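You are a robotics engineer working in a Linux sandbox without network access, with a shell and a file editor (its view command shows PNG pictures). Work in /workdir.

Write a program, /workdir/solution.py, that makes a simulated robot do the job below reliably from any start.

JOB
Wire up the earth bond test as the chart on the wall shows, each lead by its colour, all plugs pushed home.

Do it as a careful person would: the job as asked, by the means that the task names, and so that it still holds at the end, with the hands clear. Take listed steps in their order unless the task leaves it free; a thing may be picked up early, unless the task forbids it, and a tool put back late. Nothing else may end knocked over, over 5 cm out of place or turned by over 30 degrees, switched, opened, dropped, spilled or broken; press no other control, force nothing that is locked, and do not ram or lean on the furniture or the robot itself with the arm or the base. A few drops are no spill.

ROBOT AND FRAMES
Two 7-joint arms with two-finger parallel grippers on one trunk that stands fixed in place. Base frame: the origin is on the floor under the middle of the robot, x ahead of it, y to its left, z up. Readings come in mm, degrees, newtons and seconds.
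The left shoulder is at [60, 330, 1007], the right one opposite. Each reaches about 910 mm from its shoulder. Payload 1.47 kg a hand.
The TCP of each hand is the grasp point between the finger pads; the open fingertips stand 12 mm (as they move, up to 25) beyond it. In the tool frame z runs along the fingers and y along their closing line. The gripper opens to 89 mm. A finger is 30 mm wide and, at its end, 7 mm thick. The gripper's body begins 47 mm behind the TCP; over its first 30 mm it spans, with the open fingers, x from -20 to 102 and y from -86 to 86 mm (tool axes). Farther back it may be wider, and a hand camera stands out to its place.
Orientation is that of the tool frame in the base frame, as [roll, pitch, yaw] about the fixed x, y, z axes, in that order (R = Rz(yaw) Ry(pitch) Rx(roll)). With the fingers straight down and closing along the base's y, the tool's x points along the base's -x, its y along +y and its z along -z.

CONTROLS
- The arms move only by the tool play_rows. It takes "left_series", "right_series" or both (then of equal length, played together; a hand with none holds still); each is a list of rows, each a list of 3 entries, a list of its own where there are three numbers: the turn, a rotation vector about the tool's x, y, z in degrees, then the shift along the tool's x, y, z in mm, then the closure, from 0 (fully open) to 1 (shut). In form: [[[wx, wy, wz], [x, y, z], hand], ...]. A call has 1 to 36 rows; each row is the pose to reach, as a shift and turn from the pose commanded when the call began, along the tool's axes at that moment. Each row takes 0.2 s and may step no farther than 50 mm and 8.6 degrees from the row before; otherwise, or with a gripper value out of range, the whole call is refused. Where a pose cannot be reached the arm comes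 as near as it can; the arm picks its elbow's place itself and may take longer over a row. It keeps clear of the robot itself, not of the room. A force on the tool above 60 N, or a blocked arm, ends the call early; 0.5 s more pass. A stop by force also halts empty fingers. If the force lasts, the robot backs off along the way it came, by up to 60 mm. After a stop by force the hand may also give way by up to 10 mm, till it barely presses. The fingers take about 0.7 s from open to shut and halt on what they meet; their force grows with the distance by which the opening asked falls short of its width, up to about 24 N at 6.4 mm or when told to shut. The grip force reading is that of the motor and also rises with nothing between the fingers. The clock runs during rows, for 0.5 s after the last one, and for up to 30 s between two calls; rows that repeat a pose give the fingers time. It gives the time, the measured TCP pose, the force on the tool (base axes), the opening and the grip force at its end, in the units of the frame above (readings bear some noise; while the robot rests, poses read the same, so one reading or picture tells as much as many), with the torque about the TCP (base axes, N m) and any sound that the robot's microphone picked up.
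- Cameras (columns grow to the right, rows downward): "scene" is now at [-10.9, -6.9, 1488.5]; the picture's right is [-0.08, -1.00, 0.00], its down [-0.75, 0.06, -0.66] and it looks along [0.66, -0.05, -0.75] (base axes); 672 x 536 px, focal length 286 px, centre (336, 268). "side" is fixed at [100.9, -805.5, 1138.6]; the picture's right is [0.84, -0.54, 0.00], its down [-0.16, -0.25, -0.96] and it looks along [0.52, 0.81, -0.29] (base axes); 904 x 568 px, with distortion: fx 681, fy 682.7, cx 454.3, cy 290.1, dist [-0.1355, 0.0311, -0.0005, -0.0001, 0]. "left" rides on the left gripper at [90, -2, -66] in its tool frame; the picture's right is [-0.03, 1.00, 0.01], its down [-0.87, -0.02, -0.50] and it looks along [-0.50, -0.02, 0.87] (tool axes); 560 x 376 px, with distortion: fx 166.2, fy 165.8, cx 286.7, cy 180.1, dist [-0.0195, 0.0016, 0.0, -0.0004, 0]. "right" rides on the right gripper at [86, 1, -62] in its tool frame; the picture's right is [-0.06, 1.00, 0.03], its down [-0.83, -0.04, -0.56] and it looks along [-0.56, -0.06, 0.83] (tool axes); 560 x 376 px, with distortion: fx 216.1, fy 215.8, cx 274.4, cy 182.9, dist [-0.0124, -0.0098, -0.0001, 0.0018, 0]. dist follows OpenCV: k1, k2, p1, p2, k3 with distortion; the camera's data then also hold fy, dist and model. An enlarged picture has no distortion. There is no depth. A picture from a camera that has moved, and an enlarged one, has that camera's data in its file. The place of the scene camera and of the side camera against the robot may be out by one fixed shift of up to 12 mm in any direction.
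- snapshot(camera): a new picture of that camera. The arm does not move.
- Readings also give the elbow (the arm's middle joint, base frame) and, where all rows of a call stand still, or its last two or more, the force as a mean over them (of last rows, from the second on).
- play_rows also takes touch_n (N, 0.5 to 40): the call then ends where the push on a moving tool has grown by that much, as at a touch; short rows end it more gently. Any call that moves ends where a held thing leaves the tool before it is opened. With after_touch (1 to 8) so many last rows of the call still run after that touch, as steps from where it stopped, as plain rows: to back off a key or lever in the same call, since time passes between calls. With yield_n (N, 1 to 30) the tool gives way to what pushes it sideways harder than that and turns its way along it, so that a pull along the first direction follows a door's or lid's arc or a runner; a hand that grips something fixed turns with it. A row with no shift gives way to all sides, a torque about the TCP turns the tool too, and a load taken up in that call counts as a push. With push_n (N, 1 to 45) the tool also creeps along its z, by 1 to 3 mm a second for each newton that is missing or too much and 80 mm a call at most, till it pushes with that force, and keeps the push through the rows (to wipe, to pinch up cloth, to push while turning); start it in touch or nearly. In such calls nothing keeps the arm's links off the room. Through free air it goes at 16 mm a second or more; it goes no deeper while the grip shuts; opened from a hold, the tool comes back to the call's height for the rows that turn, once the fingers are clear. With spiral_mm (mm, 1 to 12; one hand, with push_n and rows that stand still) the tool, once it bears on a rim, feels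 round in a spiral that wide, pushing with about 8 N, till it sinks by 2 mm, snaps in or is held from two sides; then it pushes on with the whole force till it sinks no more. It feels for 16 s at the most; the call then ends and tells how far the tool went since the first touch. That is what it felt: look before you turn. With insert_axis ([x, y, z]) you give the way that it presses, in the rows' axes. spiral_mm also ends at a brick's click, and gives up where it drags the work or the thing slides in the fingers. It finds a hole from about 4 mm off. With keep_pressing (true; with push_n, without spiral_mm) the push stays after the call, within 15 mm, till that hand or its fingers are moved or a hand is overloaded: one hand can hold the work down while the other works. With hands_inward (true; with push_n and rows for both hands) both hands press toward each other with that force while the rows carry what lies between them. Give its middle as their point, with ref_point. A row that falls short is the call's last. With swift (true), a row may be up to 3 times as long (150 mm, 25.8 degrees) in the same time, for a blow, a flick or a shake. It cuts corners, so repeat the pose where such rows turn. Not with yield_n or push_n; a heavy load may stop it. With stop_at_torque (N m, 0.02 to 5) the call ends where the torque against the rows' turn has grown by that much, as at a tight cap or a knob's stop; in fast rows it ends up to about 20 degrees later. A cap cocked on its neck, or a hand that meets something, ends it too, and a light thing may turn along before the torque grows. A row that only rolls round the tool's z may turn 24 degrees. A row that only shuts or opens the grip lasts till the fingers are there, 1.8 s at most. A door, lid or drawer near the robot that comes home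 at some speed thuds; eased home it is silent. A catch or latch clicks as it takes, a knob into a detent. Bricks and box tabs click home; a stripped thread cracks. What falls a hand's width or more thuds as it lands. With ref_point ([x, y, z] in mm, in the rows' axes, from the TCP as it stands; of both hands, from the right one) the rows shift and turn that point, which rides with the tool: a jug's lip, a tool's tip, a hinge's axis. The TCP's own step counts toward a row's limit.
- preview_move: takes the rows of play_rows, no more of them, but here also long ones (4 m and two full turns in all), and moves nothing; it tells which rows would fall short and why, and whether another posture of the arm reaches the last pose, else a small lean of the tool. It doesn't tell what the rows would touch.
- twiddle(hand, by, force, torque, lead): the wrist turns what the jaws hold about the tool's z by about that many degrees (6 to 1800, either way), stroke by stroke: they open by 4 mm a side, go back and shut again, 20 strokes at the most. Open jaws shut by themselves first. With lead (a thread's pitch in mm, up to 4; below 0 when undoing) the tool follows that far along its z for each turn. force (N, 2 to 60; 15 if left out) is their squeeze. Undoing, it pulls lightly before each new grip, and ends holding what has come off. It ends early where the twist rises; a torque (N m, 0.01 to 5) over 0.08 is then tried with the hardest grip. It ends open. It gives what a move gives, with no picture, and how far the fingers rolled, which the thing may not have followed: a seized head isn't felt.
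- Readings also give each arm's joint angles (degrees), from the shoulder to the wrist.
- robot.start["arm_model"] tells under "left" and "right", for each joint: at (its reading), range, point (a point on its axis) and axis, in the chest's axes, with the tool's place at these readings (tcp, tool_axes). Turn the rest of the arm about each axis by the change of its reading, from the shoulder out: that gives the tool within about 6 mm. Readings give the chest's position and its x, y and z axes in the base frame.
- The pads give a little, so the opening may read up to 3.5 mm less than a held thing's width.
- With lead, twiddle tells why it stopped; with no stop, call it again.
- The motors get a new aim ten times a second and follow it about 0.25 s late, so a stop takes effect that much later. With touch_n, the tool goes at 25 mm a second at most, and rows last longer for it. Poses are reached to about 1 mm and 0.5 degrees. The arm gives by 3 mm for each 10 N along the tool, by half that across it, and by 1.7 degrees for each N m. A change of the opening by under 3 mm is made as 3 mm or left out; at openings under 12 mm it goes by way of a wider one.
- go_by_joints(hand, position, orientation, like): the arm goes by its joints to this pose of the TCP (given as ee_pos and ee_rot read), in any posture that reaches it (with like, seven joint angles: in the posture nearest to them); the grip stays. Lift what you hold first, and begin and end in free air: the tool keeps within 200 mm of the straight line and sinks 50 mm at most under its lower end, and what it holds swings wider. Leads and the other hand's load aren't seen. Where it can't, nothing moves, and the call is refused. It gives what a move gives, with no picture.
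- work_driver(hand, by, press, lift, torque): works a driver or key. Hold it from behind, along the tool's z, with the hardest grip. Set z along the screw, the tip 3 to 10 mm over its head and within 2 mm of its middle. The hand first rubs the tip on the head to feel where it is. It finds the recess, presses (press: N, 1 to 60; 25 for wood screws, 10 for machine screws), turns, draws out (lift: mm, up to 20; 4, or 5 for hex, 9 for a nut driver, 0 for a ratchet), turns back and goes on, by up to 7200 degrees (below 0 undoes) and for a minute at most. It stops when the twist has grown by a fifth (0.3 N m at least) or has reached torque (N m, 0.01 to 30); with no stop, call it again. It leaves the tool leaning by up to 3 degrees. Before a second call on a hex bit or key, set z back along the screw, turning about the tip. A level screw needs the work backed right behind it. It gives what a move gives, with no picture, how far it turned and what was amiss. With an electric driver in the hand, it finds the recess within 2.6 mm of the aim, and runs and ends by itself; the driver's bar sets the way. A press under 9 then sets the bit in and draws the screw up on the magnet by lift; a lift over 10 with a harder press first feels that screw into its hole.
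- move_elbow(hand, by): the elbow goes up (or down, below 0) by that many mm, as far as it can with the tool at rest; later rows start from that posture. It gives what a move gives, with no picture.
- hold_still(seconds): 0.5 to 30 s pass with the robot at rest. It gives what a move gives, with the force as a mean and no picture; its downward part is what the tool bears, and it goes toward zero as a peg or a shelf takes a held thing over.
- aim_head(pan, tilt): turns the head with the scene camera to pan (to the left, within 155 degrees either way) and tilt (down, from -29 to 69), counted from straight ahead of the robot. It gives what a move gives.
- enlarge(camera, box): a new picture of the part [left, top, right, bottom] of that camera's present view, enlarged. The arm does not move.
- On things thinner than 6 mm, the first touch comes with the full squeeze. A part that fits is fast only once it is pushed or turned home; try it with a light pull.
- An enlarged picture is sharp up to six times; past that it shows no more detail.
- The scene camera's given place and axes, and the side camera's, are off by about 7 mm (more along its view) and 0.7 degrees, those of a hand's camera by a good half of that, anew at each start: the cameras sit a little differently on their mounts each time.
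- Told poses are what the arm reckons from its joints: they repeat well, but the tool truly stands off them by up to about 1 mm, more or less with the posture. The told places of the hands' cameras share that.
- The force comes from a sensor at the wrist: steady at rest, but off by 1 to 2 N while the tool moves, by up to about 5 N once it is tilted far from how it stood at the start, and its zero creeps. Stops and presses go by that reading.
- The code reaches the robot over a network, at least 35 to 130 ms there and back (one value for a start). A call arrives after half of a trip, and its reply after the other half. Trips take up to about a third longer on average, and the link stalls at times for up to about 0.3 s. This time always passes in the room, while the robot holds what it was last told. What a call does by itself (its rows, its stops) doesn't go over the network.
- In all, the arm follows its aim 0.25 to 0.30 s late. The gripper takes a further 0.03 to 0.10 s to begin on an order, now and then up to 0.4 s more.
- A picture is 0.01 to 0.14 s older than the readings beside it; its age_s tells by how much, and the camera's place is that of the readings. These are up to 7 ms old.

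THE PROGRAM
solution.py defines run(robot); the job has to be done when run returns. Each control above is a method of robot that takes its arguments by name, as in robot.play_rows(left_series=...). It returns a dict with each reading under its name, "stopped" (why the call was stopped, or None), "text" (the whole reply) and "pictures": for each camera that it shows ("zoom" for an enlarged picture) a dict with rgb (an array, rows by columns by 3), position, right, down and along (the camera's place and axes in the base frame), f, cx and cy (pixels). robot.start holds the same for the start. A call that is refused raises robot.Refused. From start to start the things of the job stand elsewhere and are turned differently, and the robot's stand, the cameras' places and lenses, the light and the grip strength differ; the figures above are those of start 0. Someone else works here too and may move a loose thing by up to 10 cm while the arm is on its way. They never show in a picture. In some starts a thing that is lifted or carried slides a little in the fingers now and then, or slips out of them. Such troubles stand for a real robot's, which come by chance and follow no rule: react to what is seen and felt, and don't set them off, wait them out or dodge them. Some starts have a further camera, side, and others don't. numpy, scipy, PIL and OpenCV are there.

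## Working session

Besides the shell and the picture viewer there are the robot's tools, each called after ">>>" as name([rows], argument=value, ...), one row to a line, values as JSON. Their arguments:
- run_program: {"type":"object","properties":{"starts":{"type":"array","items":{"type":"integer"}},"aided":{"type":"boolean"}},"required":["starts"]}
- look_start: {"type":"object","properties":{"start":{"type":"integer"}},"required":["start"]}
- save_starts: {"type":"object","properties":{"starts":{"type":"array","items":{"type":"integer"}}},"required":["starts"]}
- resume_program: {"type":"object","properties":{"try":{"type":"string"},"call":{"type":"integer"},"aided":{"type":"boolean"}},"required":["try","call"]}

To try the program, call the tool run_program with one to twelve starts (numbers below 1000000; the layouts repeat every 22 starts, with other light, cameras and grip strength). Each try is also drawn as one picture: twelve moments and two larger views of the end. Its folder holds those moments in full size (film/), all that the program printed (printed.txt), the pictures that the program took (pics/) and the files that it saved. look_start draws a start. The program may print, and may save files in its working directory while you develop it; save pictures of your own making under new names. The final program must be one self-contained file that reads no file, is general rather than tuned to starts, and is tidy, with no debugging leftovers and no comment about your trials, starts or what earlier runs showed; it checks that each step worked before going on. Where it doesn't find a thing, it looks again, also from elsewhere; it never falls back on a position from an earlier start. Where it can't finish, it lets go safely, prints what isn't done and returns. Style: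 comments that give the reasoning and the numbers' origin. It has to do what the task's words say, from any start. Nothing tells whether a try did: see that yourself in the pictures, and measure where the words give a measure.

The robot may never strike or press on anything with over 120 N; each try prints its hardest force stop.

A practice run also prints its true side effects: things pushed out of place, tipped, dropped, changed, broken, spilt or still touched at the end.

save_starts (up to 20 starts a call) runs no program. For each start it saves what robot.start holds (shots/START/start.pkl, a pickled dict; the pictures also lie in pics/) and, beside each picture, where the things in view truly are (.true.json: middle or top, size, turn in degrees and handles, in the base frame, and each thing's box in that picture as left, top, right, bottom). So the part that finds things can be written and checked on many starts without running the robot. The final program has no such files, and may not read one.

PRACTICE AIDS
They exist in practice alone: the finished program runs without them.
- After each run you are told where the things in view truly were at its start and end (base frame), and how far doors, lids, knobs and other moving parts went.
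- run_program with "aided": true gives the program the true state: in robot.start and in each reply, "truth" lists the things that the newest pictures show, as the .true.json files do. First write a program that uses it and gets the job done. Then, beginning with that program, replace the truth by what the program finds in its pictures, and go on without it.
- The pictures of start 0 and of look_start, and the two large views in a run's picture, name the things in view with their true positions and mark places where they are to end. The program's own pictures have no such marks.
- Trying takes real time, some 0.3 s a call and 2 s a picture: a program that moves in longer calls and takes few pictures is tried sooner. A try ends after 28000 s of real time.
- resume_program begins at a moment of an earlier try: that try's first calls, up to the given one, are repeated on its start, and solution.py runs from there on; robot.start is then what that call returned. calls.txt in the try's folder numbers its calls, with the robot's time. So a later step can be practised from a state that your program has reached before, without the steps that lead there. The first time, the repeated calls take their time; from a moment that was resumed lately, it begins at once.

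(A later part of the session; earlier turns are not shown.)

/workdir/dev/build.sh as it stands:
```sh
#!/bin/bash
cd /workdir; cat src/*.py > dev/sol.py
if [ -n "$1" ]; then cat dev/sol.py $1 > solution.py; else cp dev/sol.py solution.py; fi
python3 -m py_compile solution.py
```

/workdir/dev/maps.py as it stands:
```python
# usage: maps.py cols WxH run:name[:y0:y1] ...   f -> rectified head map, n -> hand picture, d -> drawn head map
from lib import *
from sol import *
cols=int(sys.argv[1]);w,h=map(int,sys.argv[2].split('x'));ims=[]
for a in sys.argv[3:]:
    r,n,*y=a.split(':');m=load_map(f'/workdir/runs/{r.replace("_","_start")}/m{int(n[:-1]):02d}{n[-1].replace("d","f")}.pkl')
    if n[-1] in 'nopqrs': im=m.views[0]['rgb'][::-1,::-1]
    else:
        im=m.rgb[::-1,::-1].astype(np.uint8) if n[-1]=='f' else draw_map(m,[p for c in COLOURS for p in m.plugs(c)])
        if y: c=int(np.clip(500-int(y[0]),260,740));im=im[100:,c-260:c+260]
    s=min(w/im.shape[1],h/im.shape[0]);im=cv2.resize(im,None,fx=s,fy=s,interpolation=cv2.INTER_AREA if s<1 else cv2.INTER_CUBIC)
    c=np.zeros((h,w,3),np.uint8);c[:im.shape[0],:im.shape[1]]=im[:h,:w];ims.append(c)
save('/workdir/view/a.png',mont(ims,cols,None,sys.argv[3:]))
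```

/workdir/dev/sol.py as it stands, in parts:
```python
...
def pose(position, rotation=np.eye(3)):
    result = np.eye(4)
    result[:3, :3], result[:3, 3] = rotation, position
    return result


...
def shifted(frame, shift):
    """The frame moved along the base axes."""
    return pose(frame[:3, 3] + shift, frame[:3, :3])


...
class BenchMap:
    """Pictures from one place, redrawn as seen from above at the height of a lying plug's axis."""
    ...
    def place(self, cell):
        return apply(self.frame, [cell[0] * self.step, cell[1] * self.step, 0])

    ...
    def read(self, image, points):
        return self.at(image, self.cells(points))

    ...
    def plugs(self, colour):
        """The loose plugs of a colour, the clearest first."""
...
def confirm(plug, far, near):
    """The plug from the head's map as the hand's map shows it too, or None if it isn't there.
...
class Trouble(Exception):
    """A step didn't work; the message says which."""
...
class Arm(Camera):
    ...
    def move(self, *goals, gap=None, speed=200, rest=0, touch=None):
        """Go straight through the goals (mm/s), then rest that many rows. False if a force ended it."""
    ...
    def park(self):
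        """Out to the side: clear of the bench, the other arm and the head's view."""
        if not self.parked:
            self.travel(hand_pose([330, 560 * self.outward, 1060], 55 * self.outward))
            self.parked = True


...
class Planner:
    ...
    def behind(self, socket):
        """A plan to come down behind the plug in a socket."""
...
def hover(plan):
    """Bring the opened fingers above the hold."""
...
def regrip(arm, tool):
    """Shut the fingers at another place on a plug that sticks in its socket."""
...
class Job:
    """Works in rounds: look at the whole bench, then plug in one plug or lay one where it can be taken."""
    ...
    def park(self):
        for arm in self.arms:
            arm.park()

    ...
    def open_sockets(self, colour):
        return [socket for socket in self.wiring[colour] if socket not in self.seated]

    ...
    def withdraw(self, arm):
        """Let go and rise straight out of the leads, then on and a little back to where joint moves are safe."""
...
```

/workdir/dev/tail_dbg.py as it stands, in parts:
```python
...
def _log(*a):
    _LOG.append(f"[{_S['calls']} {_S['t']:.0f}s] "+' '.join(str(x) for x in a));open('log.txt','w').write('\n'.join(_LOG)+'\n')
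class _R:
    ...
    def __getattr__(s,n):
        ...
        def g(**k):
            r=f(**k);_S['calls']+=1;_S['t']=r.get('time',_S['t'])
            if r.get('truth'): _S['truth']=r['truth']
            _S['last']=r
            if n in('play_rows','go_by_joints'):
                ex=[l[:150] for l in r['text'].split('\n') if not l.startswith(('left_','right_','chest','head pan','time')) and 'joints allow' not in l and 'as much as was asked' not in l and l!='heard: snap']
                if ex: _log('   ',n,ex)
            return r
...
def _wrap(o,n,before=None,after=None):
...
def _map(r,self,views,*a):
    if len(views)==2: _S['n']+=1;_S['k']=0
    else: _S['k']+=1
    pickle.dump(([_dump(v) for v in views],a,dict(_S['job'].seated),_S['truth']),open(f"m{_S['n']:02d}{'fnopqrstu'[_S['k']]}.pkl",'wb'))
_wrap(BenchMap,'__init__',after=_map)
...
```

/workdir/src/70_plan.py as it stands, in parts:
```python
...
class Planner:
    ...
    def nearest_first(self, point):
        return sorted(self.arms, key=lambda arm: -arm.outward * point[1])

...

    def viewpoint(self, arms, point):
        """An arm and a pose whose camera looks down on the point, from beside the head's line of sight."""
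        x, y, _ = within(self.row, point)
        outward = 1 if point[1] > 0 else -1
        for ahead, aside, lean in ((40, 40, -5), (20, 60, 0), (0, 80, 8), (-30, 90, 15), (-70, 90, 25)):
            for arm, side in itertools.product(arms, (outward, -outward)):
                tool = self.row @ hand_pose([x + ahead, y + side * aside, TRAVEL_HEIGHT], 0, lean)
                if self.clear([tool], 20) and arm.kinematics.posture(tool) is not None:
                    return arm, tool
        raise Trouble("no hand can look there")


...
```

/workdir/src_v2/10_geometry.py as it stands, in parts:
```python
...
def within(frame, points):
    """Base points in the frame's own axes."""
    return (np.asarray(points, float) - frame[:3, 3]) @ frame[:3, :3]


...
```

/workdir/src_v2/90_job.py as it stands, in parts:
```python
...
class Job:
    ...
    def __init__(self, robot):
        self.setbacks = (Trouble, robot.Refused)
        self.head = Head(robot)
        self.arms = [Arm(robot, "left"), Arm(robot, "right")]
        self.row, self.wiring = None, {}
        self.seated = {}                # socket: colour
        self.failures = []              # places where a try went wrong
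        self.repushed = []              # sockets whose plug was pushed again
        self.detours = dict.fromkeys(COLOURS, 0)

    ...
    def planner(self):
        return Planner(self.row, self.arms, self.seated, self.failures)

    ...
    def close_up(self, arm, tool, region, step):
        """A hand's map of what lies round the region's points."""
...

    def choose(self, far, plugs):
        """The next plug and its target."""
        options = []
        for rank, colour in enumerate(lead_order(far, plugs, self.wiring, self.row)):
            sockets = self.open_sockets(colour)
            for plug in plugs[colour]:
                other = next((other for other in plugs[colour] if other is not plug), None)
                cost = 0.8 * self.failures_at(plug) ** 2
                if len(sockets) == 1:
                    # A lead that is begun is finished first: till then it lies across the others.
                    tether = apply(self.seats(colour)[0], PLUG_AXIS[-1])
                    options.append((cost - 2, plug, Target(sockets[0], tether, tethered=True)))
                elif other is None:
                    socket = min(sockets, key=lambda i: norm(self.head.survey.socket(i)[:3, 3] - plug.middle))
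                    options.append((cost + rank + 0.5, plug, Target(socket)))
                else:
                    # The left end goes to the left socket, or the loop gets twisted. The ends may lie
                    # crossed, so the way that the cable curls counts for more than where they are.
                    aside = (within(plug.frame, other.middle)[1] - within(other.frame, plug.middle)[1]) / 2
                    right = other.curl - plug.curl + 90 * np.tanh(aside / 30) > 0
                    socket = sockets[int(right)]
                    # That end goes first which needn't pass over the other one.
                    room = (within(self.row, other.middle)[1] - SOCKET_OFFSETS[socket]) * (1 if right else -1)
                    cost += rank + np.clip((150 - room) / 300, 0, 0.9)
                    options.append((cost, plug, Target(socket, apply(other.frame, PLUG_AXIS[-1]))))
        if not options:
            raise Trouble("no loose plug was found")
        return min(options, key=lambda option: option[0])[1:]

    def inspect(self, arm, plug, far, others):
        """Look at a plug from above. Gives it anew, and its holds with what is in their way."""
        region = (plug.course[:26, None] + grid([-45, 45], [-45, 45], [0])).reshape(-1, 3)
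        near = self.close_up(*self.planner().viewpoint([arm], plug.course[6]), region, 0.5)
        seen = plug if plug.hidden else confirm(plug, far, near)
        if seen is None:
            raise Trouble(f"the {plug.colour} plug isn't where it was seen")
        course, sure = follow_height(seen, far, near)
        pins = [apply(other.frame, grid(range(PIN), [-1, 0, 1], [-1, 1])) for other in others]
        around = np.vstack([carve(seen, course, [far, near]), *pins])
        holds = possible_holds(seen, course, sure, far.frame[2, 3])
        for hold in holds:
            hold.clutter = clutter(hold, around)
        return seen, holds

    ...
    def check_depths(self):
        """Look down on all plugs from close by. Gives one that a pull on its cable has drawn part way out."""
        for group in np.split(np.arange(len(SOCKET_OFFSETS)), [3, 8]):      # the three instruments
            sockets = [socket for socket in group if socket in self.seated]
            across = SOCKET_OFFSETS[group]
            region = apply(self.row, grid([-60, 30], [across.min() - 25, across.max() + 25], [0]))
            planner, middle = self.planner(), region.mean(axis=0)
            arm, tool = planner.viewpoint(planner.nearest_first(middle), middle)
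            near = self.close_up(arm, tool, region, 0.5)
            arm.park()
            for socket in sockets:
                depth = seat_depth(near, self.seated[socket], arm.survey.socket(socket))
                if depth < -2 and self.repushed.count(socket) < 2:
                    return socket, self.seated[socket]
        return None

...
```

```bash
cd /workdir && python3 - <<'EOF'
p='src/70_plan.py';s=open(p).read()
s=s.replace('''    def viewpoint(self, arms, point):
        """An arm and a pose whose camera looks down on the point, from beside the head's line of sight."""''','''    def viewpoints(self, arms, point):
        """Arms with poses whose camera looks down on the point, from beside the head's line of sight."""''')
s=s.replace('''                    return arm, tool
        raise Trouble("no hand can look there")''','''                    yield arm, tool
        raise Trouble("no hand has a good view")''')
open(p,'w').write(s)
p='src/90_job.py';s=open(p).read()
s=s.replace('''        near = self.close_up(*self.planner().viewpoint([arm], plug.course[6]), region, 0.5)
        seen = plug if plug.hidden else confirm(plug, far, near)
        if seen is None:
            raise''','''        for _, tool in itertools.islice(self.planner().viewpoints([arm], plug.course[6]), 2):
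            near = self.close_up(arm, tool, region, 0.5)
            seen = plug if plug.hidden else confirm(plug, far, near)
            if seen:
                break
        else:
            raise''')
s=s.replace("arm, tool = planner.viewpoint(planner.nearest_first(middle), middle)","arm, tool = next(planner.viewpoints(planner.nearest_first(middle), middle))")
s=s.replace('''                    # The left end goes to the left socket, or the loop gets twisted. The ends may lie
                    # crossed, so the way that the cable curls counts for more than where they are.
                    aside = (within(plug.frame, other.middle)[1] - within(other.frame, plug.middle)[1]) / 2
                    right = other.curl - plug.curl + 90 * np.tanh(aside / 30) > 0
                    socket = sockets[int(right)]
''','''                    right = plug is self.left_to_right(*plugs[colour])[1]
                    socket = sockets[right]
''')
s=s.replace('''    def choose(self, far, plugs):''','''    def left_to_right(self, one, other):
        """A lead's two plugs in the order of their sockets, such that the loop won't be twisted.

        The ends may lie crossed, so the way that the cable curls counts for more than where they are.
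        Plugged leads come to hide that, so the answer stands while one of the two stays in place.
        """
        aside = (within(one.frame, other.middle)[1] - within(other.frame, one.middle)[1]) / 2
        ends = [other, one] if other.curl - one.curl + 90 * np.tanh(aside / 30) > 0 else [one, other]
        if any(norm(plug.middle - place) < 6 for plug, place in zip(ends[::-1], self.ends.get(one.colour, ()))):
            ends.reverse()
        self.ends[one.colour] = [plug.middle for plug in ends]
        return ends

    def choose(self, far, plugs):''')
s=s.replace('''        self.failures = []              # places where a try went wrong
''','''        self.ends = {}                  # colour: where its left and right plug were last seen
        self.failures = []              # places where a try went wrong
''')
open(p,'w').write(s)
EOF
cat src/10_geometry.py src/20_kinematics.py src/40_sockets.py src/45_chart.py src/65_calibrate.py
```

```text
# ---------------------------------------------------------------- geometry

UP = np.array([0.0, 0.0, 1.0])


def turn(axis, degrees):
    """Rotation matrix about a unit axis."""
    return cv2.Rodrigues(np.radians(degrees) * np.asarray(axis, float))[0]


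def turn_vector(matrix):
    """Rotation vector of a matrix, in degrees."""
    return Rotation.from_matrix(matrix).as_rotvec(degrees=True)


def turn_matrix(vector):
    """Matrix of a rotation vector in degrees."""
    return cv2.Rodrigues(np.radians(np.asarray(vector, float)))[0]


def pose(position, rotation=np.eye(3)):
    result = np.eye(4)
    result[:3, :3], result[:3, 3] = rotation, position
    return result


def level_pose(position, yaw):
    return pose(position, turn(UP, yaw))


def shifted(frame, shift):
    """The frame moved along the base axes."""
    return pose(frame[:3, 3] + shift, frame[:3, :3])


def apply(frame, points):
    return np.asarray(points, float) @ frame[:3, :3].T + frame[:3, 3]


def within(frame, points):
    """Base points in the frame's own axes."""
    return (np.asarray(points, float) - frame[:3, 3]) @ frame[:3, :3]


def bearing(vector):
    return np.degrees(np.arctan2(vector[..., 1], vector[..., 0]))


def yaw_of(frame):
    return bearing(frame[:3, 0])


def wrap(degrees):
    return (degrees + 180) % 360 - 180


def unit(vector):
    return vector / np.maximum(norm(vector, axis=-1, keepdims=True), 1e-9)


def grid(*axes):
    """All combinations of the given coordinates, one point a row."""
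    return np.stack(np.meshgrid(*axes, indexing="ij"), -1).reshape(-1, len(axes)).astype(float)


def interpolate(start, goals, step, swing):
    """Poses from start through the goals, at most step mm and swing degrees apart."""
    poses = []
    for goal in goals:
        spin = turn_vector(start[:3, :3].T @ goal[:3, :3])
        shift = goal[:3, 3] - start[:3, 3]
        count = int(np.ceil(max(1, norm(shift) / step, norm(spin) / swing)))
        poses += [pose(start[:3, 3] + shift * part, start[:3, :3] @ turn_matrix(spin * part))
                  for part in np.arange(1, count + 1) / count]
        start = goal
    return poses


# ---------------------------------------------------------------- the arms

class Kinematics:
    """One arm's joints, from the model that the robot gives.

    The wrist's roll has its dead zone just where the hand points along the forearm, which is the
    usual pose in this job. Swinging the elbow out turns the forearm and so moves that zone away.
    """

    SWIVELS = (25, 40, 55, 70, 10, -10, -30)     # elbow out from upright, in order of preference

    def __init__(self, start, side):
        model = start["arm_model"][side]
        chest = pose(start["chest position"], np.array(start["chest axes"]).T)
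        self.zero = np.array(model["at"])
        self.low, self.high = np.array(model["range"]).T
        self.points = apply(chest, model["point"])
        self.axes = unit(np.array(model["axis"]) @ chest[:3, :3].T)
        tool_axes = Rotation.from_matrix(np.array(model["tool_axes"]).T).as_matrix()
        self.tool = chest @ pose(model["tcp"], tool_axes)
        self.outward = 1 if side == "left" else -1

    def chain(self, joints):
        """Each joint's point and axis, and the tool's pose."""
        frame, points, axes = np.eye(4), [], []
        for point, axis, angle in zip(self.points, self.axes, joints - self.zero):
            points.append(apply(frame, point))
            axes.append(frame[:3, :3] @ axis)
            rotation = turn(axis, angle)
            frame = frame @ pose(point - rotation @ point, rotation)
        return np.array(points), np.array(axes), frame @ self.tool

    def solve(self, goal, swivel):
        """Joint angles for a tool pose and an elbow swivel (Newton's method), or None."""
        shoulder = self.points[0]
        inward = -self.outward * bearing(goal[:3, 3] - shoulder)
        # The first guess picks the branch: upper arm forward, elbow up and out, wrist not flipped.
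        out = np.sign(swivel)
        joints = np.array([inward - 40 * out, 45, 45 * out, 100, -30 * out, 55, 0.0])
        _, axes, tool = self.chain(joints)
        joints[6] = turn_vector(goal[:3, :3] @ tool[:3, :3].T) @ axes[6]
        for _ in range(25):
            points, axes, tool = self.chain(joints)
            line = unit(points[4] - shoulder)
            aside = self.outward * unit(np.cross(UP, line))
            elbow = points[3] - shoulder
            angle = np.arctan2(elbow @ aside, elbow @ unit(UP - line * line[2]))
            # Lengths are divided by the arm's scale of 300 mm so that they weigh like angles.
            error = np.r_[(goal[:3, 3] - tool[:3, 3]) / 300,
                          np.radians(turn_vector(goal[:3, :3] @ tool[:3, :3].T)),
                          np.radians(swivel) - angle]
            if norm(error[:6]) < 1e-3 and abs(error[6]) < 0.02:
                return wrap(joints)
            jacobian = np.vstack([np.cross(axes, tool[:3, 3] - points).T / 300, axes.T,
                                  np.r_[-self.outward * axes[:3] @ line, np.zeros(4)]])
            change = jacobian.T @ np.linalg.solve(jacobian @ jacobian.T + 1e-4 * np.eye(7), error)
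            joints = joints + np.degrees(change) * min(1, 0.5 / np.abs(change).max())
            joints[3] = max(joints[3], 26)       # the elbow is straight at about 23 degrees
        return None

    def posture(self, goal, roll=None):
        """Comfortable joint angles for a pose, or None.

        With roll, the wrist must be able to get there from that angle without crossing its dead zone.
        """
        for margin in (20, 6):
            for swivel in self.SWIVELS:
                joints = self.solve(goal, swivel)
                if joints is None:
                    if swivel == self.SWIVELS[0]:
                        return None
                    continue
                room = np.minimum(joints - self.low, self.high - joints)
                if (room.min() > 4 and room[6] > margin and joints[3] > 38
                        and (roll is None or abs(joints[6] - roll) < 150)):
                    return joints
        return None


# ---------------------------------------------------------------- sockets and chart

def match_row(view, guess, reach, yaws, heights):
    """Search round a guess for the row's pattern of rings on a dark panel.

    Gives the share of the pattern that matched and the row's frame: x into the sockets, y along the row.
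    """
    step = 2.5
    ahead = np.arange(-reach[0], reach[0] + 1, step)
    count = int(reach[1] / step)
    border = int((SOCKET_OFFSETS[0] + 25) / step)
    across = np.arange(-count - border, count + border + 1) * step
    contrasts = log_colour(RING_RGB) - log_colour(PANEL_RGB)
    best = (-np.inf, guess)
    for yaw, height in itertools.product(yaws, heights):
        frame = guess @ level_pose([0, 0, height], yaw)
        points = apply(frame, grid(ahead, across, [0])).reshape(len(ahead), -1, 3)
        image, seen = log_colour(view.sample(points)), view.shows(points)
        score = 0
        for (offset, contrast), side in itertools.product(zip(SOCKET_OFFSETS, contrasts), (-1, 1)):
            # 5 mm from a socket's middle is on its ring, 20 mm is on the bare panel.
            ring, panel = (np.arange(2 * count + 1) + border + int((offset + side * d) / step)
                           for d in (5, 20))
            gain = norm(contrast) - norm(image[:, ring] - image[:, panel] - contrast, axis=-1)
            score = score + np.clip(gain, -0.2, 0.6) * seen[:, ring] * seen[:, panel]
        i, j = np.unravel_index(score.argmax(), score.shape)
        share = score[i, j] / (2 * 0.6 * len(SOCKET_OFFSETS))
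        if share > best[0]:
            best = (share, frame @ pose([ahead[i], across[border + j], 0]))
    return best


def find_ring(view, socket, reach):
    """Pixel of the middle of the ring within reach mm of a socket's frame, or None if it's hidden.

    Each ring has a light rim, so whatever its colour, brightness falls outward at its edge.
    """
    angles = np.linspace(0, 2 * np.pi, 48, endpoint=False)
    spokes = np.column_stack([np.zeros_like(angles), np.cos(angles), np.sin(angles)])
    if not view.shows(apply(socket, spokes * (RING_RADIUS + 2))).all():
        return None
    brightness = log_colour(view.rgb.max(axis=2))
    coarseness = max(1, view.pixel_size(socket[:3, 3]) / 0.5)
    shifts = np.arange(-reach, reach + 0.1, 0.5)
    middles = grid([0], shifts, shifts)
    inner, outer = (view.sample(apply(socket, middles[:, None] + spokes * (RING_RADIUS + d)), brightness)
                    for d in (-0.6 * coarseness, 1.2 * coarseness))
    middle = middles[np.clip(inner - outer, -0.3, 0.3).sum(axis=1).argmax()]

    radii = RING_RADIUS + np.arange(-2, 2.01, 0.1)
    profiles = view.sample(apply(socket, middle + spokes[:, None] * radii[:, None]), brightness)
    fall = -ndimage.gaussian_filter1d(np.exp(profiles), 2.5 * coarseness, axis=1, order=1) / 0.1
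    edges, clear = radii[fall.argmax(axis=1)], fall.max(axis=1) > 0.08 * np.exp(profiles[:, -1])
    # The radius as a short Fourier series: its first terms are the shift of the middle, the second
    # let the ring look oval while the panel's depth is still uncertain.
    terms = np.column_stack([np.cos(angles), np.sin(angles), np.ones_like(angles),
                             np.cos(2 * angles), np.sin(2 * angles)])
    good = clear
    for tolerance in (1.0, 0.6, 0.4):
        fit = np.linalg.lstsq(terms[good], edges[good], rcond=None)[0]
        good = clear & (np.abs(terms @ fit - edges) < tolerance * coarseness)
    if good.mean() < 0.85 or abs(fit[2] - RING_RADIUS) > 1.3:
        return None
    return view.project(apply(socket, middle + [0, fit[0], fit[1]]))


class Survey:
    """The sockets and one camera's mounting error, fitted together to all rings that it has seen.

    Each hand has its own, so that its arm's small errors are the same in looking as in plugging.
    """

    def __init__(self, row):
        self.row = row
        self.correction = np.zeros(6)
        self.deviations = np.zeros((len(SOCKET_OFFSETS), 3))
        self.sightings = []

    def socket(self, index):
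        return self.row @ pose(self.deviations[index] + [0, SOCKET_OFFSETS[index], 0])

    def add(self, view, reach):
        """Note the rings in a view and give their number."""
        rings = {i: find_ring(view, self.socket(i), reach) for i in range(len(SOCKET_OFFSETS))}
        rings = {i: pixel for i, pixel in rings.items() if pixel is not None}
        if rings:
            self.sightings.append((view, list(rings), np.array(list(rings.values()))))
        return len(rings)

    def misses(self):
        """How far each ring was seen from where it is reckoned to be, in mm."""
        misses = []
        for view, indices, pixels in self.sightings:
            view.correct(self.correction)
            places = np.array([self.socket(i)[:3, 3] for i in indices])
            misses.append((view.project(places) - pixels) * within(view.frame, places)[:, 2:] / view.focal)
        return np.vstack(misses)

    def adjust(self, mount=(4, 0.4), row=(100, 20)):
        """Least squares; mount and row say how far each may plausibly be off (mm, degrees)."""
        prior = np.r_[self.row[:3, 3], yaw_of(self.row), np.zeros(6 + self.deviations.size)]
        spread = np.r_[[row[0]] * 3, row[1], np.repeat(mount, 3), np.full(self.deviations.size, 0.4)]

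        def residuals(steps):
            values = prior + steps * spread
            self.row = level_pose(values[:3], values[3])
            self.correction, self.deviations = values[4:10], values[10:].reshape(-1, 3)
            return np.r_[self.misses().ravel() / 0.2, steps]

        residuals(least_squares(residuals, np.zeros(len(prior)), loss="soft_l1", f_scale=2).x)


def read_chart(view, row):
    """The two sockets of each colour from the dots on the chart, or None.

    The chart draws the sockets in one line, spaced like the real ones, each in its lead's colour.
    """
    across, heights = np.arange(330, -330, -1.0), np.arange(330, 60, -1.0)
    points = apply(row, grid([WALL], across, heights)).reshape(len(across), -1, 3)
    seen = view.shows(points)
    if seen.mean() < 0.5:
        return None
    dots = []
    for colour, mask in colour_masks(view.sample(points), seen, 35).items():
        # The dots are some 18 mm wide; lines and letters are under 9.
        _, _, boxes, middles = cv2.connectedComponentsWithStats(opened(mask > 0.5, 11).astype(np.uint8))
        dots += [(middle[1], middle[0], colour) for box, middle in zip(boxes[1:], middles[1:])
                 if max(box[2:4]) < 30]
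    level = np.median([dot[1] for dot in dots]) if dots else 0
    dots = sorted(dot for dot in dots if abs(dot[1] - level) < 12)
    if sorted(dot[2] for dot in dots) != sorted(2 * COLOURS):
        return None
    places = np.array([dot[0] for dot in dots])
    for used in itertools.combinations(range(len(SOCKET_OFFSETS)), len(dots)):
        offsets = SOCKET_OFFSETS[list(used)]
        if np.abs(np.polyval(np.polyfit(offsets, places, 1), offsets) - places).max() < 6:
            return {colour: [i for i, dot in zip(used, dots) if dot[2] == colour] for colour in COLOURS}
    return None


# ---------------------------------------------------------------- finding the work

def locate_row(head):
    """A first fix of the sockets from the head, which takes them to be about at a bench's height."""
    for pan, tilt in ((3, 48), (25, 42), (-20, 42), (3, 30)):
        head.aim(pan, tilt)
        share, row = match_row(head.whole, level_pose([0, 0, 785], pan) @ pose([700, 0, 0]), (220, 350),
                               np.arange(-30, 30.1, 1.5), [0])
        if share > 0.45:
            share, row = match_row(head.look(apply(row, grid([0], [-290, 290], [0]))), row, (50, 30),
                                   np.arange(-2, 2.1, 0.5), np.arange(-24, 25, 6))
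            if share > 0.6:
                return row
    raise Trouble("the sockets weren't found")


def look_at_chart(head, row):
    for pan, tilt in ((3, 48), (8, 30), (-8, 36)):
        head.aim(pan, tilt)
        wiring = read_chart(head.look(apply(row, grid([WALL], [-330, 330], [60, 330]))), row)
        if wiring:
            return wiring
    raise Trouble("the chart couldn't be read")


# The tool's place in the row's frame, then its yaw, lean and roll, for the left arm. The camera's
# mounting error can only be told from the sockets' place if the hand turns about all three axes.
SURVEY_POSES = (((-85, 170, 70), 25, 10, 0), ((-110, 120, 85), 10, 15, 25), ((-105, 60, 85), 5, 35, 0),
                ((-95, -10, 75), 40, 10, 0), ((-110, -20, 85), 10, 15, -25), ((-75, -40, 60), 0, 8, 0),
                ((-75, -160, 60), 0, 8, 0), ((-75, 80, 60), 0, 8, 0), ((-75, 190, 60), 0, 8, 0))


def survey_by_hand(arm, row):
    """Measure the sockets, and the camera's mounting, from several sides."""
    side = arm.outward
    for across in (100, 0, 200):
        arm.travel(row @ hand_pose([-160, side * across, TRAVEL_HEIGHT], side * 10, 15))
        view = arm.look(apply(row, grid([0], side * np.array([-180, 280]), [-40, 40])))
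        share, closer = match_row(view, row, (45, 35), np.arange(-3, 3.1, 0.5), np.arange(-30, 31, 3))
        arm.survey = Survey(closer)
        if share > 0.3 and arm.survey.add(view, 6) >= 4:
            break
    else:
        raise Trouble(f"the {arm.name} hand didn't find the sockets")
    arm.survey.adjust()
    for (x, y, z), yaw, lean, roll in SURVEY_POSES:
        goal = arm.survey.row @ hand_pose([x, side * y, z], side * yaw, lean, side * roll)
        if arm.kinematics.posture(goal, arm.joints[6]) is not None and arm.move(goal, rest=2):
            middle = y - x * np.tan(np.radians(yaw)) + z * np.tan(np.radians(roll))
            view = arm.look(apply(arm.survey.row, grid([0], side * (middle + np.array([-130, 130])), [-20, 20])))
            if arm.survey.add(view, 10):
                arm.survey.adjust()
    arm.move(arm.survey.row @ hand_pose([-120, side * 190, TRAVEL_HEIGHT], side * 10))
    misses = norm(arm.survey.misses(), axis=1)
    if len(misses) < 15 or np.median(misses) > 0.5:
        raise Trouble(f"the {arm.name} hand couldn't measure the sockets")


def calibrate_head(head, rough, row):
    """Find the head camera's mounting error from the sockets, whose place a hand has measured."""
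    head.aim(bearing(row[:3, 3]) / 2, 50)
    survey = Survey(rough)
    for middle in (-140, 140):
        view = head.look(apply(rough, grid([0], [middle - 160, middle + 160], [0])))
        survey.add(view, 8)
    survey.row = row
    if survey.sightings:
        survey.adjust(mount=(6, 0.6), row=(0.01, 0.001))
    head.survey = survey
```

```bash
cd /workdir && cat > dev/tail_fault.py <<'EOF'

# ================= fault injection
_F={'plug':0,'blind':0,'pulled':0}
_pick=pick
def pick(plan):
    if not plan.plugging: return _pick(plan)
    _F['plug']+=1;d={2:7,3:-5,5:4}.get(_F['plug'],0)
    if not d: return _pick(plan)
    _log('FAULT shift',d)
    keep=plan.approach;plan.approach=[shifted(a,d*plan.hold.frame[:3,0]) for a in keep]
    try: return _pick(plan)
    finally: plan.approach=keep
_carry=carry
def carry(plan):
    if plan.plugging and _F['plug'] in (1,6):
        _log('FAULT slip');n=2 if _F['plug']==1 else 4
        for g in plan.carry[:n]: plan.arm.move(g,touch=8)
        plan.arm.move(gap=30,rest=2);plan.arm.move(gap=0,rest=2);plan.carry=plan.carry[n:]
    return _carry(plan)
_plugs=BenchMap.plugs
def _pl(s,c):
    j=_S['job']
    if c=='blue' and len(j.open_sockets(c))==2 and s.shape[1]>900: return []
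    if c=='green' and len(j.open_sockets(c))==1 and not _F['blind']: return []
    return _plugs(s,c)
BenchMap.plugs=_pl
_wrap(BenchMap,'far_end',after=lambda r,s,c,*a:_F.update(blind=1))
_cd=Job.check_depths
def _pull(s,socket,by):
    _log('FAULT pull',socket,by)
    plan=s.planner().behind(socket);arm=plan.arm;hover(plan);S=arm.survey.socket(socket)
    held=inv(plan.hold.frame)@plan.approach[-1]
    arm.move(S@pose([-20,0,30])@held);regrip(arm,S@pose([-20,0,0])@held)
    x0=arm.tool[:3,3]@S[:3,0]
    while x0-arm.tool[:3,3]@S[:3,0]<by: arm.move(shifted(arm.aim,-(1.5 if by<10 else 10)*S[:3,0]),speed=20)
    arm.move(arm.tool,rest=1)
    s.withdraw(arm);s.park()
def _cd2(s):
    _F['pulled']+=1
    if _F['pulled']==1:
        _pull(s,6,3);_pull(s,8,3);_pull(s,1,40);raise Trouble('pulled')
    return _cd(s)
Job.check_depths=_cd2
EOF
cat dev/tail_dbg.py dev/tail_fault.py > dev/tail_both.py; sed -i "s/'fnopqrstu'\[_S\['k'\]\]/'fnopqrstuvwxyz'[_S['k']]/" dev/tail_dbg.py dev/tail_both.py; dev/build.sh dev/tail_both.py
```

```text
(no output)
```

>>> run_program(starts=[53,57,59], aided=true)

```text
start 53: the program ran to its end; ended at 1058 s after 611 calls; force stops 0; side effects: none; picture: runs/019_start53/film.png
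truly, at the start (base frame, mm): green lead middle [453.0, 518.0, 734.0]; green plug middle [548.0, 537.0, 738.0], turned -136.0 degrees; green plug middle [547.0, 463.0, 738.0], turned -95.0 degrees; red lead middle [517.0, 247.0, 734.0]; red plug middle [577.0, 376.0, 738.0], turned -35.0 degrees; red plug middle [627.0, 242.0, 738.0], turned -53.0 degrees; black lead middle [496.0, 195.0, 736.0]; black plug middle [598.0, 110.0, 738.0], turned -132.0 degrees; black plug middle [511.0, 111.0, 738.0], turned -163.0 degrees; yellow lead middle [534.0, -37.0, 734.0]; yellow plug middle [646.0, -44.0, 738.0], turned -110.0 degrees; yellow plug middle [619.0, -108.0, 738.0], turned -103.0 degrees; blue lead middle [430.0, -263.0, 731.0]; blue plug middle [505.0, -161.0, 738.0], turned -54.0 degrees; blue plug middle [519.0, -240.0, 738.0], turned -50.0 degrees
truly, at the end (base frame, mm): green lead middle [570.0, 249.0, 752.0]; green plug middle [659.0, 357.0, 775.0], turned -85.0 degrees; green plug middle [674.0, 192.0, 775.0], turned -85.0 degrees; red lead middle [577.0, 208.0, 749.0]; red plug middle [663.0, 317.0, 775.0], turned -84.0 degrees; red plug middle [682.0, 113.0, 775.0], turned -85.0 degrees; black lead middle [581.0, 164.0, 748.0]; black plug middle [666.0, 277.0, 775.0], turned -84.0 degrees; black plug middle [686.0, 73.0, 775.0], turned -85.0 degrees; yellow lead middle [591.0, 45.0, 750.0]; yellow plug middle [678.0, 152.0, 775.0], turned -84.0 degrees; yellow plug middle [698.0, -52.0, 775.0], turned -85.0 degrees; blue lead middle [595.0, -42.0, 751.0]; blue plug middle [689.0, 33.0, 775.0], turned -85.0 degrees; blue plug middle [701.0, -92.0, 775.0], turned -84.0 degrees; round brush middle [499.0, -548.0, 787.0], turned -87.0 degrees
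Trying again: the lead slipped out of the fingers.
Trying again: the plug slipped out of the fingers.
Trying again: socket 4 is out of reach.
All five leads are plugged in as the chart shows.
seated 10 maps 19

start 57: the program ran to its end; ended at 2250 s after 1278 calls; force stops 0; side effects: none; picture: runs/019_start57/film.png
truly, at the start (base frame, mm): green lead middle [483.0, 326.0, 736.0]; green plug middle [597.0, 365.0, 739.0], turned -98.0 degrees; green plug middle [576.0, 310.0, 739.0], turned -75.0 degrees; red lead middle [450.0, 181.0, 736.0]; red plug middle [489.0, 299.0, 739.0], turned -57.0 degrees; red plug middle [581.0, 195.0, 739.0], turned -49.0 degrees; black lead middle [462.0, 13.0, 735.0]; black plug middle [528.0, 62.0, 739.0], turned -60.0 degrees; black plug middle [594.0, 34.0, 739.0], turned -49.0 degrees; yellow lead middle [453.0, -120.0, 736.0]; yellow plug middle [573.0, -77.0, 739.0], turned -70.0 degrees; yellow plug middle [537.0, -126.0, 739.0], turned -75.0 degrees; blue lead middle [546.0, -225.0, 735.0]; blue plug middle [646.0, -159.0, 739.0], turned -94.0 degrees; blue plug middle [624.0, -204.0, 739.0], turned -63.0 degrees
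truly, at the end (base frame, mm): green lead middle [501.0, 151.0, 744.0]; green plug middle [550.0, 274.0, 739.0], turned -45.0 degrees; green plug middle [642.0, 111.0, 776.0], turned -84.0 degrees; red lead middle [544.0, 125.0, 750.0]; red plug middle [630.0, 235.0, 776.0], turned -84.0 degrees; red plug middle [650.0, 31.0, 776.0], turned -84.0 degrees; black lead middle [552.0, 101.0, 749.0]; black plug middle [634.0, 195.0, 776.0], turned -84.0 degrees; black plug middle [654.0, -8.0, 776.0], turned -85.0 degrees; yellow lead middle [563.0, -56.0, 753.0]; yellow plug middle [646.0, 71.0, 776.0], turned -84.0 degrees; yellow plug middle [666.0, -133.0, 776.0], turned -84.0 degrees; blue lead middle [568.0, -144.0, 753.0]; blue plug middle [658.0, -48.0, 776.0], turned -84.0 degrees; blue plug middle [671.0, -173.0, 776.0], turned -84.0 degrees; round brush middle [479.0, -602.0, 782.0], turned -51.0 degrees
Trying again: the lead slipped out of the fingers.
Trying again: the pin didn't find the hole.
Trying again: the fingers shut to 16.8 mm.
Trying again: the fingers shut to 16.8 mm.
Trying again: the lead is caught.
Trying again: the lead is caught.
Not done: green in E
seated 9 maps 50

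start 59: the program ran to its end; ended at 1082 s after 616 calls; force stops 0; side effects: none; picture: runs/019_start59/film.png
truly, at the start (base frame, mm): green lead middle [407.0, 422.0, 749.0]; green plug middle [517.0, 406.0, 754.0], turned -109.0 degrees; green plug middle [494.0, 375.0, 754.0], turned -106.0 degrees; red lead middle [528.0, 202.0, 750.0]; red plug middle [617.0, 253.0, 754.0], turned -61.0 degrees; red plug middle [633.0, 184.0, 754.0], turned -107.0 degrees; black lead middle [561.0, 17.0, 750.0]; black plug middle [681.0, 32.0, 754.0], turned -95.0 degrees; black plug middle [648.0, -54.0, 754.0], turned -114.0 degrees; yellow lead middle [437.0, -15.0, 749.0]; yellow plug middle [542.0, 28.0, 754.0], turned -77.0 degrees; yellow plug middle [542.0, -66.0, 754.0], turned -95.0 degrees; blue lead middle [603.0, -271.0, 750.0]; blue plug middle [678.0, -202.0, 754.0], turned -74.0 degrees; blue plug middle [734.0, -290.0, 754.0], turned -86.0 degrees
truly, at the end (base frame, mm): green lead middle [585.0, 241.0, 767.0]; green plug middle [680.0, 334.0, 791.0], turned -87.0 degrees; green plug middle [692.0, 170.0, 791.0], turned -86.0 degrees; red lead middle [596.0, 191.0, 765.0]; red plug middle [683.0, 294.0, 790.0], turned -86.0 degrees; red plug middle [698.0, 90.0, 791.0], turned -86.0 degrees; black lead middle [597.0, 141.0, 770.0]; black plug middle [686.0, 254.0, 791.0], turned -64.0 degrees; black plug middle [701.0, 50.0, 791.0], turned -86.0 degrees; yellow lead middle [605.0, 21.0, 766.0]; yellow plug middle [695.0, 130.0, 791.0], turned -86.0 degrees; yellow plug middle [709.0, -75.0, 790.0], turned -86.0 degrees; blue lead middle [604.0, -54.0, 767.0]; blue plug middle [703.0, 10.0, 790.0], turned -86.0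 degrees; blue plug middle [712.0, -115.0, 791.0], turned -86.0 degrees; round brush middle [509.0, -595.0, 803.0], turned -76.0 degrees
Trying again: the lead slipped out of the fingers.
Trying again: the plug slipped out of the fingers.
Trying again: socket 4 is out of reach.
All five leads are plugged in as the chart shows.
seated 10 maps 22
```

```bash
cd /workdir; python3 dev/brief.py 019 70; grep -A8 "FAULT shift 7" runs/019_start53/log.txt | grep ins | cut -c1-400
```

```text
53: 1K <FAULT slip> <TROUBLE the lead slipped out of the fingers> 2K <FAULT shift 7>(p8)boot22N 3Km60 4Km60 5Km60 6K <FAULT shift -5>(p0)30N 7R 8R <FAULT shift 4> 9Y <FAULT slip> <play_rows ['heard: thud']>(p0)0N!nosnap <TROUBLE the plug slipped out of the fingers> 10Ym60 11Y(p0)27N 12Y 13G 14B 15B 16G?^m60 17G <FAULT pull 6 3> <DEPTHS 1.0 1.0 1.0 -0.5 0.0 0.0 0.0 0.0 -0.5 -1.0> <END 0.1 -0.8 0.2 -0.5 -0.6 -0.3 -0.7 -0.4 -1.2 -1.2>
57: 1K <FAULT slip> <play_rows ['heard: thud']> <TROUBLE the lead slipped out of the fingers> 2K <FAULT shift 7>(p15)4N!nosnap <TROUBLE the pin didn't find the hole> 3Km60 4R <FAULT shift -5> 5Rm70 6R 7Km60 8K <FAULT shift 4>(p1)21N 9Km60 10K <TROUBLE the fingers shut to 16.8 mm> 11Y 12Y 13G 14K <TROUBLE the fingers shut to 16.8 mm> 15K^m70(h1.3) <play_rows ['stopped in row 2 (left hand): the held thing left the tool> <TROUBLE the lead is caught> 16K^m4(h5.6) <TROUBLE the lead is caught> 17K^m110 18Km70(h-1.7) 19K^m20 20K^m24(h-1.8) 21K^m20 22K^m20 23K^m20 24K^m24(h-2.8) 25K^m20 26K^m20 27K^m20 28K^m20 29K^m24(h-2.4) 30K^m24(h-2.1) 31K^m24(h-2.6) 32K^m20 33K^m24(h-2.2) 34K^m24(h-2.1) 35K^m24(h-2.4) 36K^m20 37K^m20 38K^m24(h-2.4) 39K^m20(h-1.3) 40K^m24(h-1.9) 41K^m20 42Km24 43K^m20 44K^m4 45K <play_rows ['stops so far: 1', 'stopped in row 1 (left hand): the arm w>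 <play_rows ['stops so far: 1']> <play_rows ['stops so far: 1']> <play_rows ['stops so far: 1']> <play_rows ['stops so far: 1']> <play_rows ['stops so far: 1']> <play_rows ['stops so far: 1']> <play_rows ['stops so far: 1']> <play_rows ['stops so far: 1']> <play_rows ['stops so far: 1']> <play_rows ['stops so far: 1']> <play_rows ['stops so far: 1']> <play_rows ['stops so far: 1']> <play_rows ['stops so far: 1']>(p3)boot40N <play_rows ['stops so far: 1']> <play_rows ['stops so far: 1']> <play_rows ['stops so far: 1']> <play_rows ['stops so far: 1']> <go_by_joints ['stops so far: 1']> <go_by_joints ['stops so far: 1']> <play_rows ['stops so far: 1']> <go_by_joints ['stops so far: 1']> <go_by_joints ['stops so far: 1']> <play_rows ['stops so far: 1']> <go_by_joints ['stops so far: 1']> <go_by_joints ['stops so far: 1']> <play_rows ['stops so far: 1']> <go_by_joints ['stops so far: 1']> 46B <go_by_joints ['stops so far: 1']> <play_rows ['stops so far: 1']>m120 <go_by_joints ['stops so far: 1']> <play_rows ['stops so far: 1']> <play_rows ['stops so far: 1']> <play_rows ['stops so far: 1']> <play_rows ['stops so far: 1']> <play_rows ['stops so far: 1']> <play_rows ['stops so far: 1']> <play_rows ['stops so far: 1']> <play_rows ['stops so far: 1']> <play_rows ['stops so far: 1']> <play_rows ['stops so far: 1']> <play_rows ['stops so far: 1']> <play_rows ['stops so far: 1']> <go_by_joints ['stops so far: 1']> <go_by_joints ['stops so far: 1']> <play_rows ['stops so far: 1']> <go_by_joints ['stops so far: 1']> 47B <go_by_joints ['stops so far: 1']> <play_rows ['stops so far: 1']>m60 <go_by_joints ['stops so far: 1']> <play_rows ['stops so far: 1']> <play_rows ['stops so far: 1']> <play_rows ['stops so far: 1']> <play_rows ['stops so far: 1']> <play_rows ['stops so far: 1']> <play_rows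 ['stops so far: 1']> <play_rows ['stops so far: 1']> <play_rows ['stops so far: 1']> <play_rows ['stops so far: 1']> <play_rows ['stops so far: 1']> <play_rows ['stops so far: 1']> <play_rows ['stops so far: 1']> <go_by_joints ['stops so far: 1']> <go_by_joints ['stops so far: 1']> <play_rows ['stops so far: 1']> <go_by_joints ['stops so far: 1']> 48B <go_by_joints ['stops so far: 1']> <play_rows ['stops so far: 1']> <go_by_joints ['stops so far: 1']> <play_rows ['stops so far: 1']> <play_rows ['stops so far: 1']> <play_rows ['stops so far: 1']> <play_rows ['stops so far: 1']> <play_rows ['stops so far: 1']> <play_rows ['stops so far: 1']> <play_rows ['stops so far: 1']> <play_rows ['stops so far: 1']> <play_rows ['stops so far: 1']> <play_rows ['stops so far: 1']> <play_rows ['stops so far: 1']> <play_rows ['stops so far: 1']> <play_rows ['stops so far: 1']> <play_rows ['stops so far: 1']> <play_rows ['stops so far: 1']> <play_rows ['stops so far: 1']> <play_rows ['stops so far: 1']> <play_rows ['stops so far: 1']> <play_rows ['stops so far: 1']> <play_rows ['stops so far: 1']> <play_rows ['stops so far: 1']> <play_rows ['stops so far: 1']> <play_rows ['stops so far: 1']> <play_rows ['stops so far: 1']> <play_rows ['stops so far: 1']> <go_by_joints ['stops so far: 1']> 49B <go_by_joints ['stops so far: 1']> <play_rows ['stops so far: 1']> <go_by_joints ['stops so far: 1']> <play_rows ['stops so far: 1']> <play_rows ['stops so far: 1']> <play_rows ['stops so far: 1']> <play_rows ['stops so far: 1']> <play_rows ['stops so far: 1']> <play_rows ['stops so far: 1']> <play_rows ['stops so far: 1']> <play_rows ['stops so far: 1']> <play_rows ['stops so far: 1']> <play_rows ['stops so far: 1']> <play_rows ['stops so far: 1']> <play_rows ['stops so far: 1']> <play_rows ['stops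 so far: 1']> <play_rows ['stops so far: 1']> <play_rows ['stops so far: 1']> <play_rows ['stops so far: 1']> <play_rows ['stops so far: 1']> <play_rows ['stops so far: 1']> <play_rows ['stops so far: 1']> <play_rows ['stops so far: 1']> <play_rows ['stops so far: 1']> <play_rows ['stops so far: 1']> <go_by_joints ['stops so far: 1']> <go_by_joints ['stops so far: 1']> <play_rows ['stops so far: 1']> <go_by_joints ['stops so far: 1']> <go_by_joints ['stops so far: 1']> <play_rows ['stops so far: 1']> <go_by_joints ['stops so far: 1']> <go_by_joints ['stops so far: 1']> <play_rows ['stops so far: 1']> <go_by_joints ['stops so far: 1']> 50G? <go_by_joints ['stops so far: 1']> <play_rows ['stops so far: 1']>^m60 <go_by_joints ['stops so far: 1']> <play_rows ['stops so far: 1']> <play_rows ['stops so far: 1']> <play_rows ['stops so far: 1']> <play_rows ['stops so far: 1']> <play_rows ['stops so far: 1']> <play_rows ['stops so far: 1']> <play_rows ['stops so far: 1']> <play_rows ['stops so far: 1']> <play_rows ['stops so far: 1']> <play_rows ['stops so far: 1']> <play_rows ['stops so far: 1']> <play_rows ['stops so far: 1']> <go_by_joints ['stops so far: 1']> <END MISSING 0.2 0.7 0.2 0.6 0.3 0.2 -0.2 0.3 0.8>
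59: 1R <FAULT slip> <play_rows ['heard: thud']> <TROUBLE the lead slipped out of the fingers> 2R <FAULT shift 7> 3Rm60 4Rm60 5R <FAULT shift -5> 6Km80 7Km60(h-3.4) 8K 9K <FAULT shift 4> <seats? 2S:1.04> 10Y <FAULT slip>(p0)0N!nosnap <TROUBLE the plug slipped out of the fingers> 11Ym60 <seats? 2S:1.05> 12Y 13Ym60 <seats? 2S:1.05> 14Y 15G <seats? 2S:1.05> 16B 17Bm60 <seats? 2S:1.02> 18B <seats? 2S:1.02> 19G?^m60 20G <FAULT pull 6 3> <DEPTHS 1.0 0.0 0.5 0.0 0.5 0.0 0.0 0.0 -1.0 -0.5> <END -0.9 -0.7 -0.8 -0.4 -0.7 -0.2 -0.5 -1.1 -1.1 -1.0>
[145 234s]   ins p8 | -5.8/-0 -7.1/-0 -6.6/4 -7.4/0 -5.1/-0 -6.5/1 -6.5/2 -7.4/0 -6.4/3 -7.9/0 -6.7/5 -7.3/0 -6.3/5y-2 -7.6/0 -6.0/3 -7.6/0 -5.3/2 -5.9/1y-2 -5.5/2y2 -4.4/2y3 -2.5/6 -0.1/6 1.2/9y-2 1.7/12y-2 2.7/16y-2 3.1/18y-2 5.0/22y-2 | 0.7/7y-2 0.9/12y-2 0.9/15y-2 1.5/16 3.0/18y-2* 2.9/32y-6M2,2 turn [-0.   0.1] true [-0.7  0.7 -1.3]
```

```bash
cd /workdir && sed -i "s/startswith(('left_',/startswith(('stops so far','left_',/" dev/tail_dbg.py && grep -v "\['stops so far: 1'\]" runs/019_start57/log.txt > /tmp/l57.txt; awk '/#10 |#15 |#19 |#20 |#21 |#45 /{c=6} c-->0' /tmp/l57.txt | cut -c1-330; cd dev; python3 maps.py 3 420x300 019_57:10n 019_57:15n 019_57:20n 019_57:21f:0 019_57:21n 019_57:45n
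```

```text
[336 556s] #10 black [-128.   43.  -37.] -112 -> 2  | gre 0.45 0.44 bla 0.42 yel 0.52 0.50 blu
[339 563s]   seen lying True err [ 0.5 -0.3  3.2] 179 tilt 89 20:1.3 24:0.6 12:2.2 4:2.8 60:0.0 70:0.6 80:1.8 90:2.4 100:2.4 110:2.1 120:0.7 130:0.0
[339 563s]   plan right PLUG back 20 lean 15 yaw -108 6
[350 582s] TROUBLE the fingers shut to 16.8 mm
[353 586s] #11 yellow [-102. -101.  -37.] 20 -> 4  | gre 0.45 0.45 bla 0.42 yel 0.52 0.50 blu
[356 593s]   seen lying True err [-0.2  0.3  0.2] 0 tilt 90 20:0.0 24:0.0 12:0.0 4:0.0 60:0.0 70:0.0 80:0.0 90:0.0 100:0.0 110:0.0 120:0.0 130:0.0 140:0.0 150:0.0 160:0.0
[466 776s] #15 black [-124.   42.  -37.] -115 -> 2  | gre bla 0.42 blu
[469 782s]   seen lying False err [-0.2 -0.5  3. ] 171 tilt 81 20:3.0 24:2.8 12:3.0 4:3.0 60:3.0 70:3.0 80:2.9 90:2.9 130:1.7 140:0.0 150:0.0 160:0.0 170:0.0 180:0.0 190:0.0
[469 782s]   plan left MOVE to [-133.  103.   51.] back 70 lean 8 yaw -36 77
[475 793s]   picked h 1.3 gap 3.6 inhand [-31.7 -35.7  29.6] tilt 90
[476 795s]     play_rows ['stopped in row 2 (left hand): the held thing left the tool; the commanded pose is now the measured one']
[481 805s] TROUBLE the lead is caught
[541 924s] #19 black [-94. 116. -37.] 82 -> 2  | gre bla 0.51 blu
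[544 930s]   seen lying False err [-0.5 -0.2  0.8] 1 tilt 79 20:0.1 24:0.1 12:0.4 4:1.7 60:2.6 70:2.6 80:2.5 90:2.5 100:2.3 110:0.0 120:0.0 130:0.0 140:0.0 150:0.0 160:0.0 170:0.0 180:0.0 190:0.0
[544 930s]   plan left MOVE to [-98. 130.  51.] back 20 lean 8 yaw 73 6
[550 941s]   picked h 0.4 gap 12.0 inhand [-7.6 -0.4 21.3] tilt 79
[553 948s]   carried gap 12.0 inhand [-7.1  0.2 20.5] tilt 80 [-0.2 -0.3  0.1]
[561 960s] #20 black [-86. 119. -37.] 79 -> 2  | gre bla 0.43 blu
[564 966s]   seen lying False err [-0.7  0.   1. ] -0 tilt 73 20:0.1 24:0.0 12:0.2 4:1.4 60:1.8 70:2.6 80:2.8 90:2.7 100:2.5 110:1.3 120:0.0 130:0.0 140:0.0 150:0.0 160:0.0 170:0.0 180:0.0 190:0.0
[564 966s]   plan left MOVE to [-101.  150.   51.] back 24 lean 8 yaw 66 6
[570 977s]   picked h -1.8 gap 12.0 inhand [-10.7   0.1  20. ] tilt 73
[573 985s]   carried gap 12.0 inhand [-10.2   0.1  21. ] tilt 72 [ 0.3 -0.3  0.3]
[581 997s] #21 black [-83. 137. -37.] 84 -> 2  | gre bla 0.47 blu
[584 1002s]   seen lying False err [-0.1 -0.8  0.1] 1 tilt 74 20:0.0 24:0.0 12:0.1 4:1.6 60:0.0 70:0.0 80:0.6 90:2.4 100:2.7 110:2.6 120:2.1 130:0.0 140:0.0 150:0.0 160:0.0 170:0.0 180:0.0 190:0.0
[584 1002s]   plan left MOVE to [-98. 120.  51.] back 20 lean 8 yaw 70 6
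[590 1014s]   picked h -0.7 gap 12.0 inhand [-7.4  0.5 20.6] tilt 74
[593 1021s]   carried gap 12.0 inhand [-6.8 -0.  19.7] tilt 74 [0.4 0.  0.1]
[601 1033s] #22 black [-83. 106. -37.] 73 -> 2  | gre bla 0.40 blu
[1061 1888s] #45 black [-185.   11.  -37.] 41 -> 2  | gre bla 0.44 blu
[1064 1893s]   seen lying True err [-0.6  0.7  4.2] -4 tilt 71 20:2.1 24:2.1 12:2.1 4:1.5 60:0.0 70:0.0 80:0.0 90:0.0 100:0.0 110:0.0 120:0.0 130:0.0 140:0.0 150:0.0 160:0.0 170:0.8 180:1.4 190:2.2
[1064 1893s]   plan left PLUG back 20 lean 8 yaw 37 6
[1070 1904s]   picked h 0.3 gap 12.0 inhand [-8.1  0.4 19.6] tilt 71
[1073 1918s]   carried gap 12.0 inhand [-7.8  0.6 19.9] tilt 71 [ 0.4 -0.3 -0.5]
[1110 1963s]     play_rows ['stops so far: 1', 'stopped in row 1 (left hand): the arm was blocked; the commanded pose is now the measured one']
```

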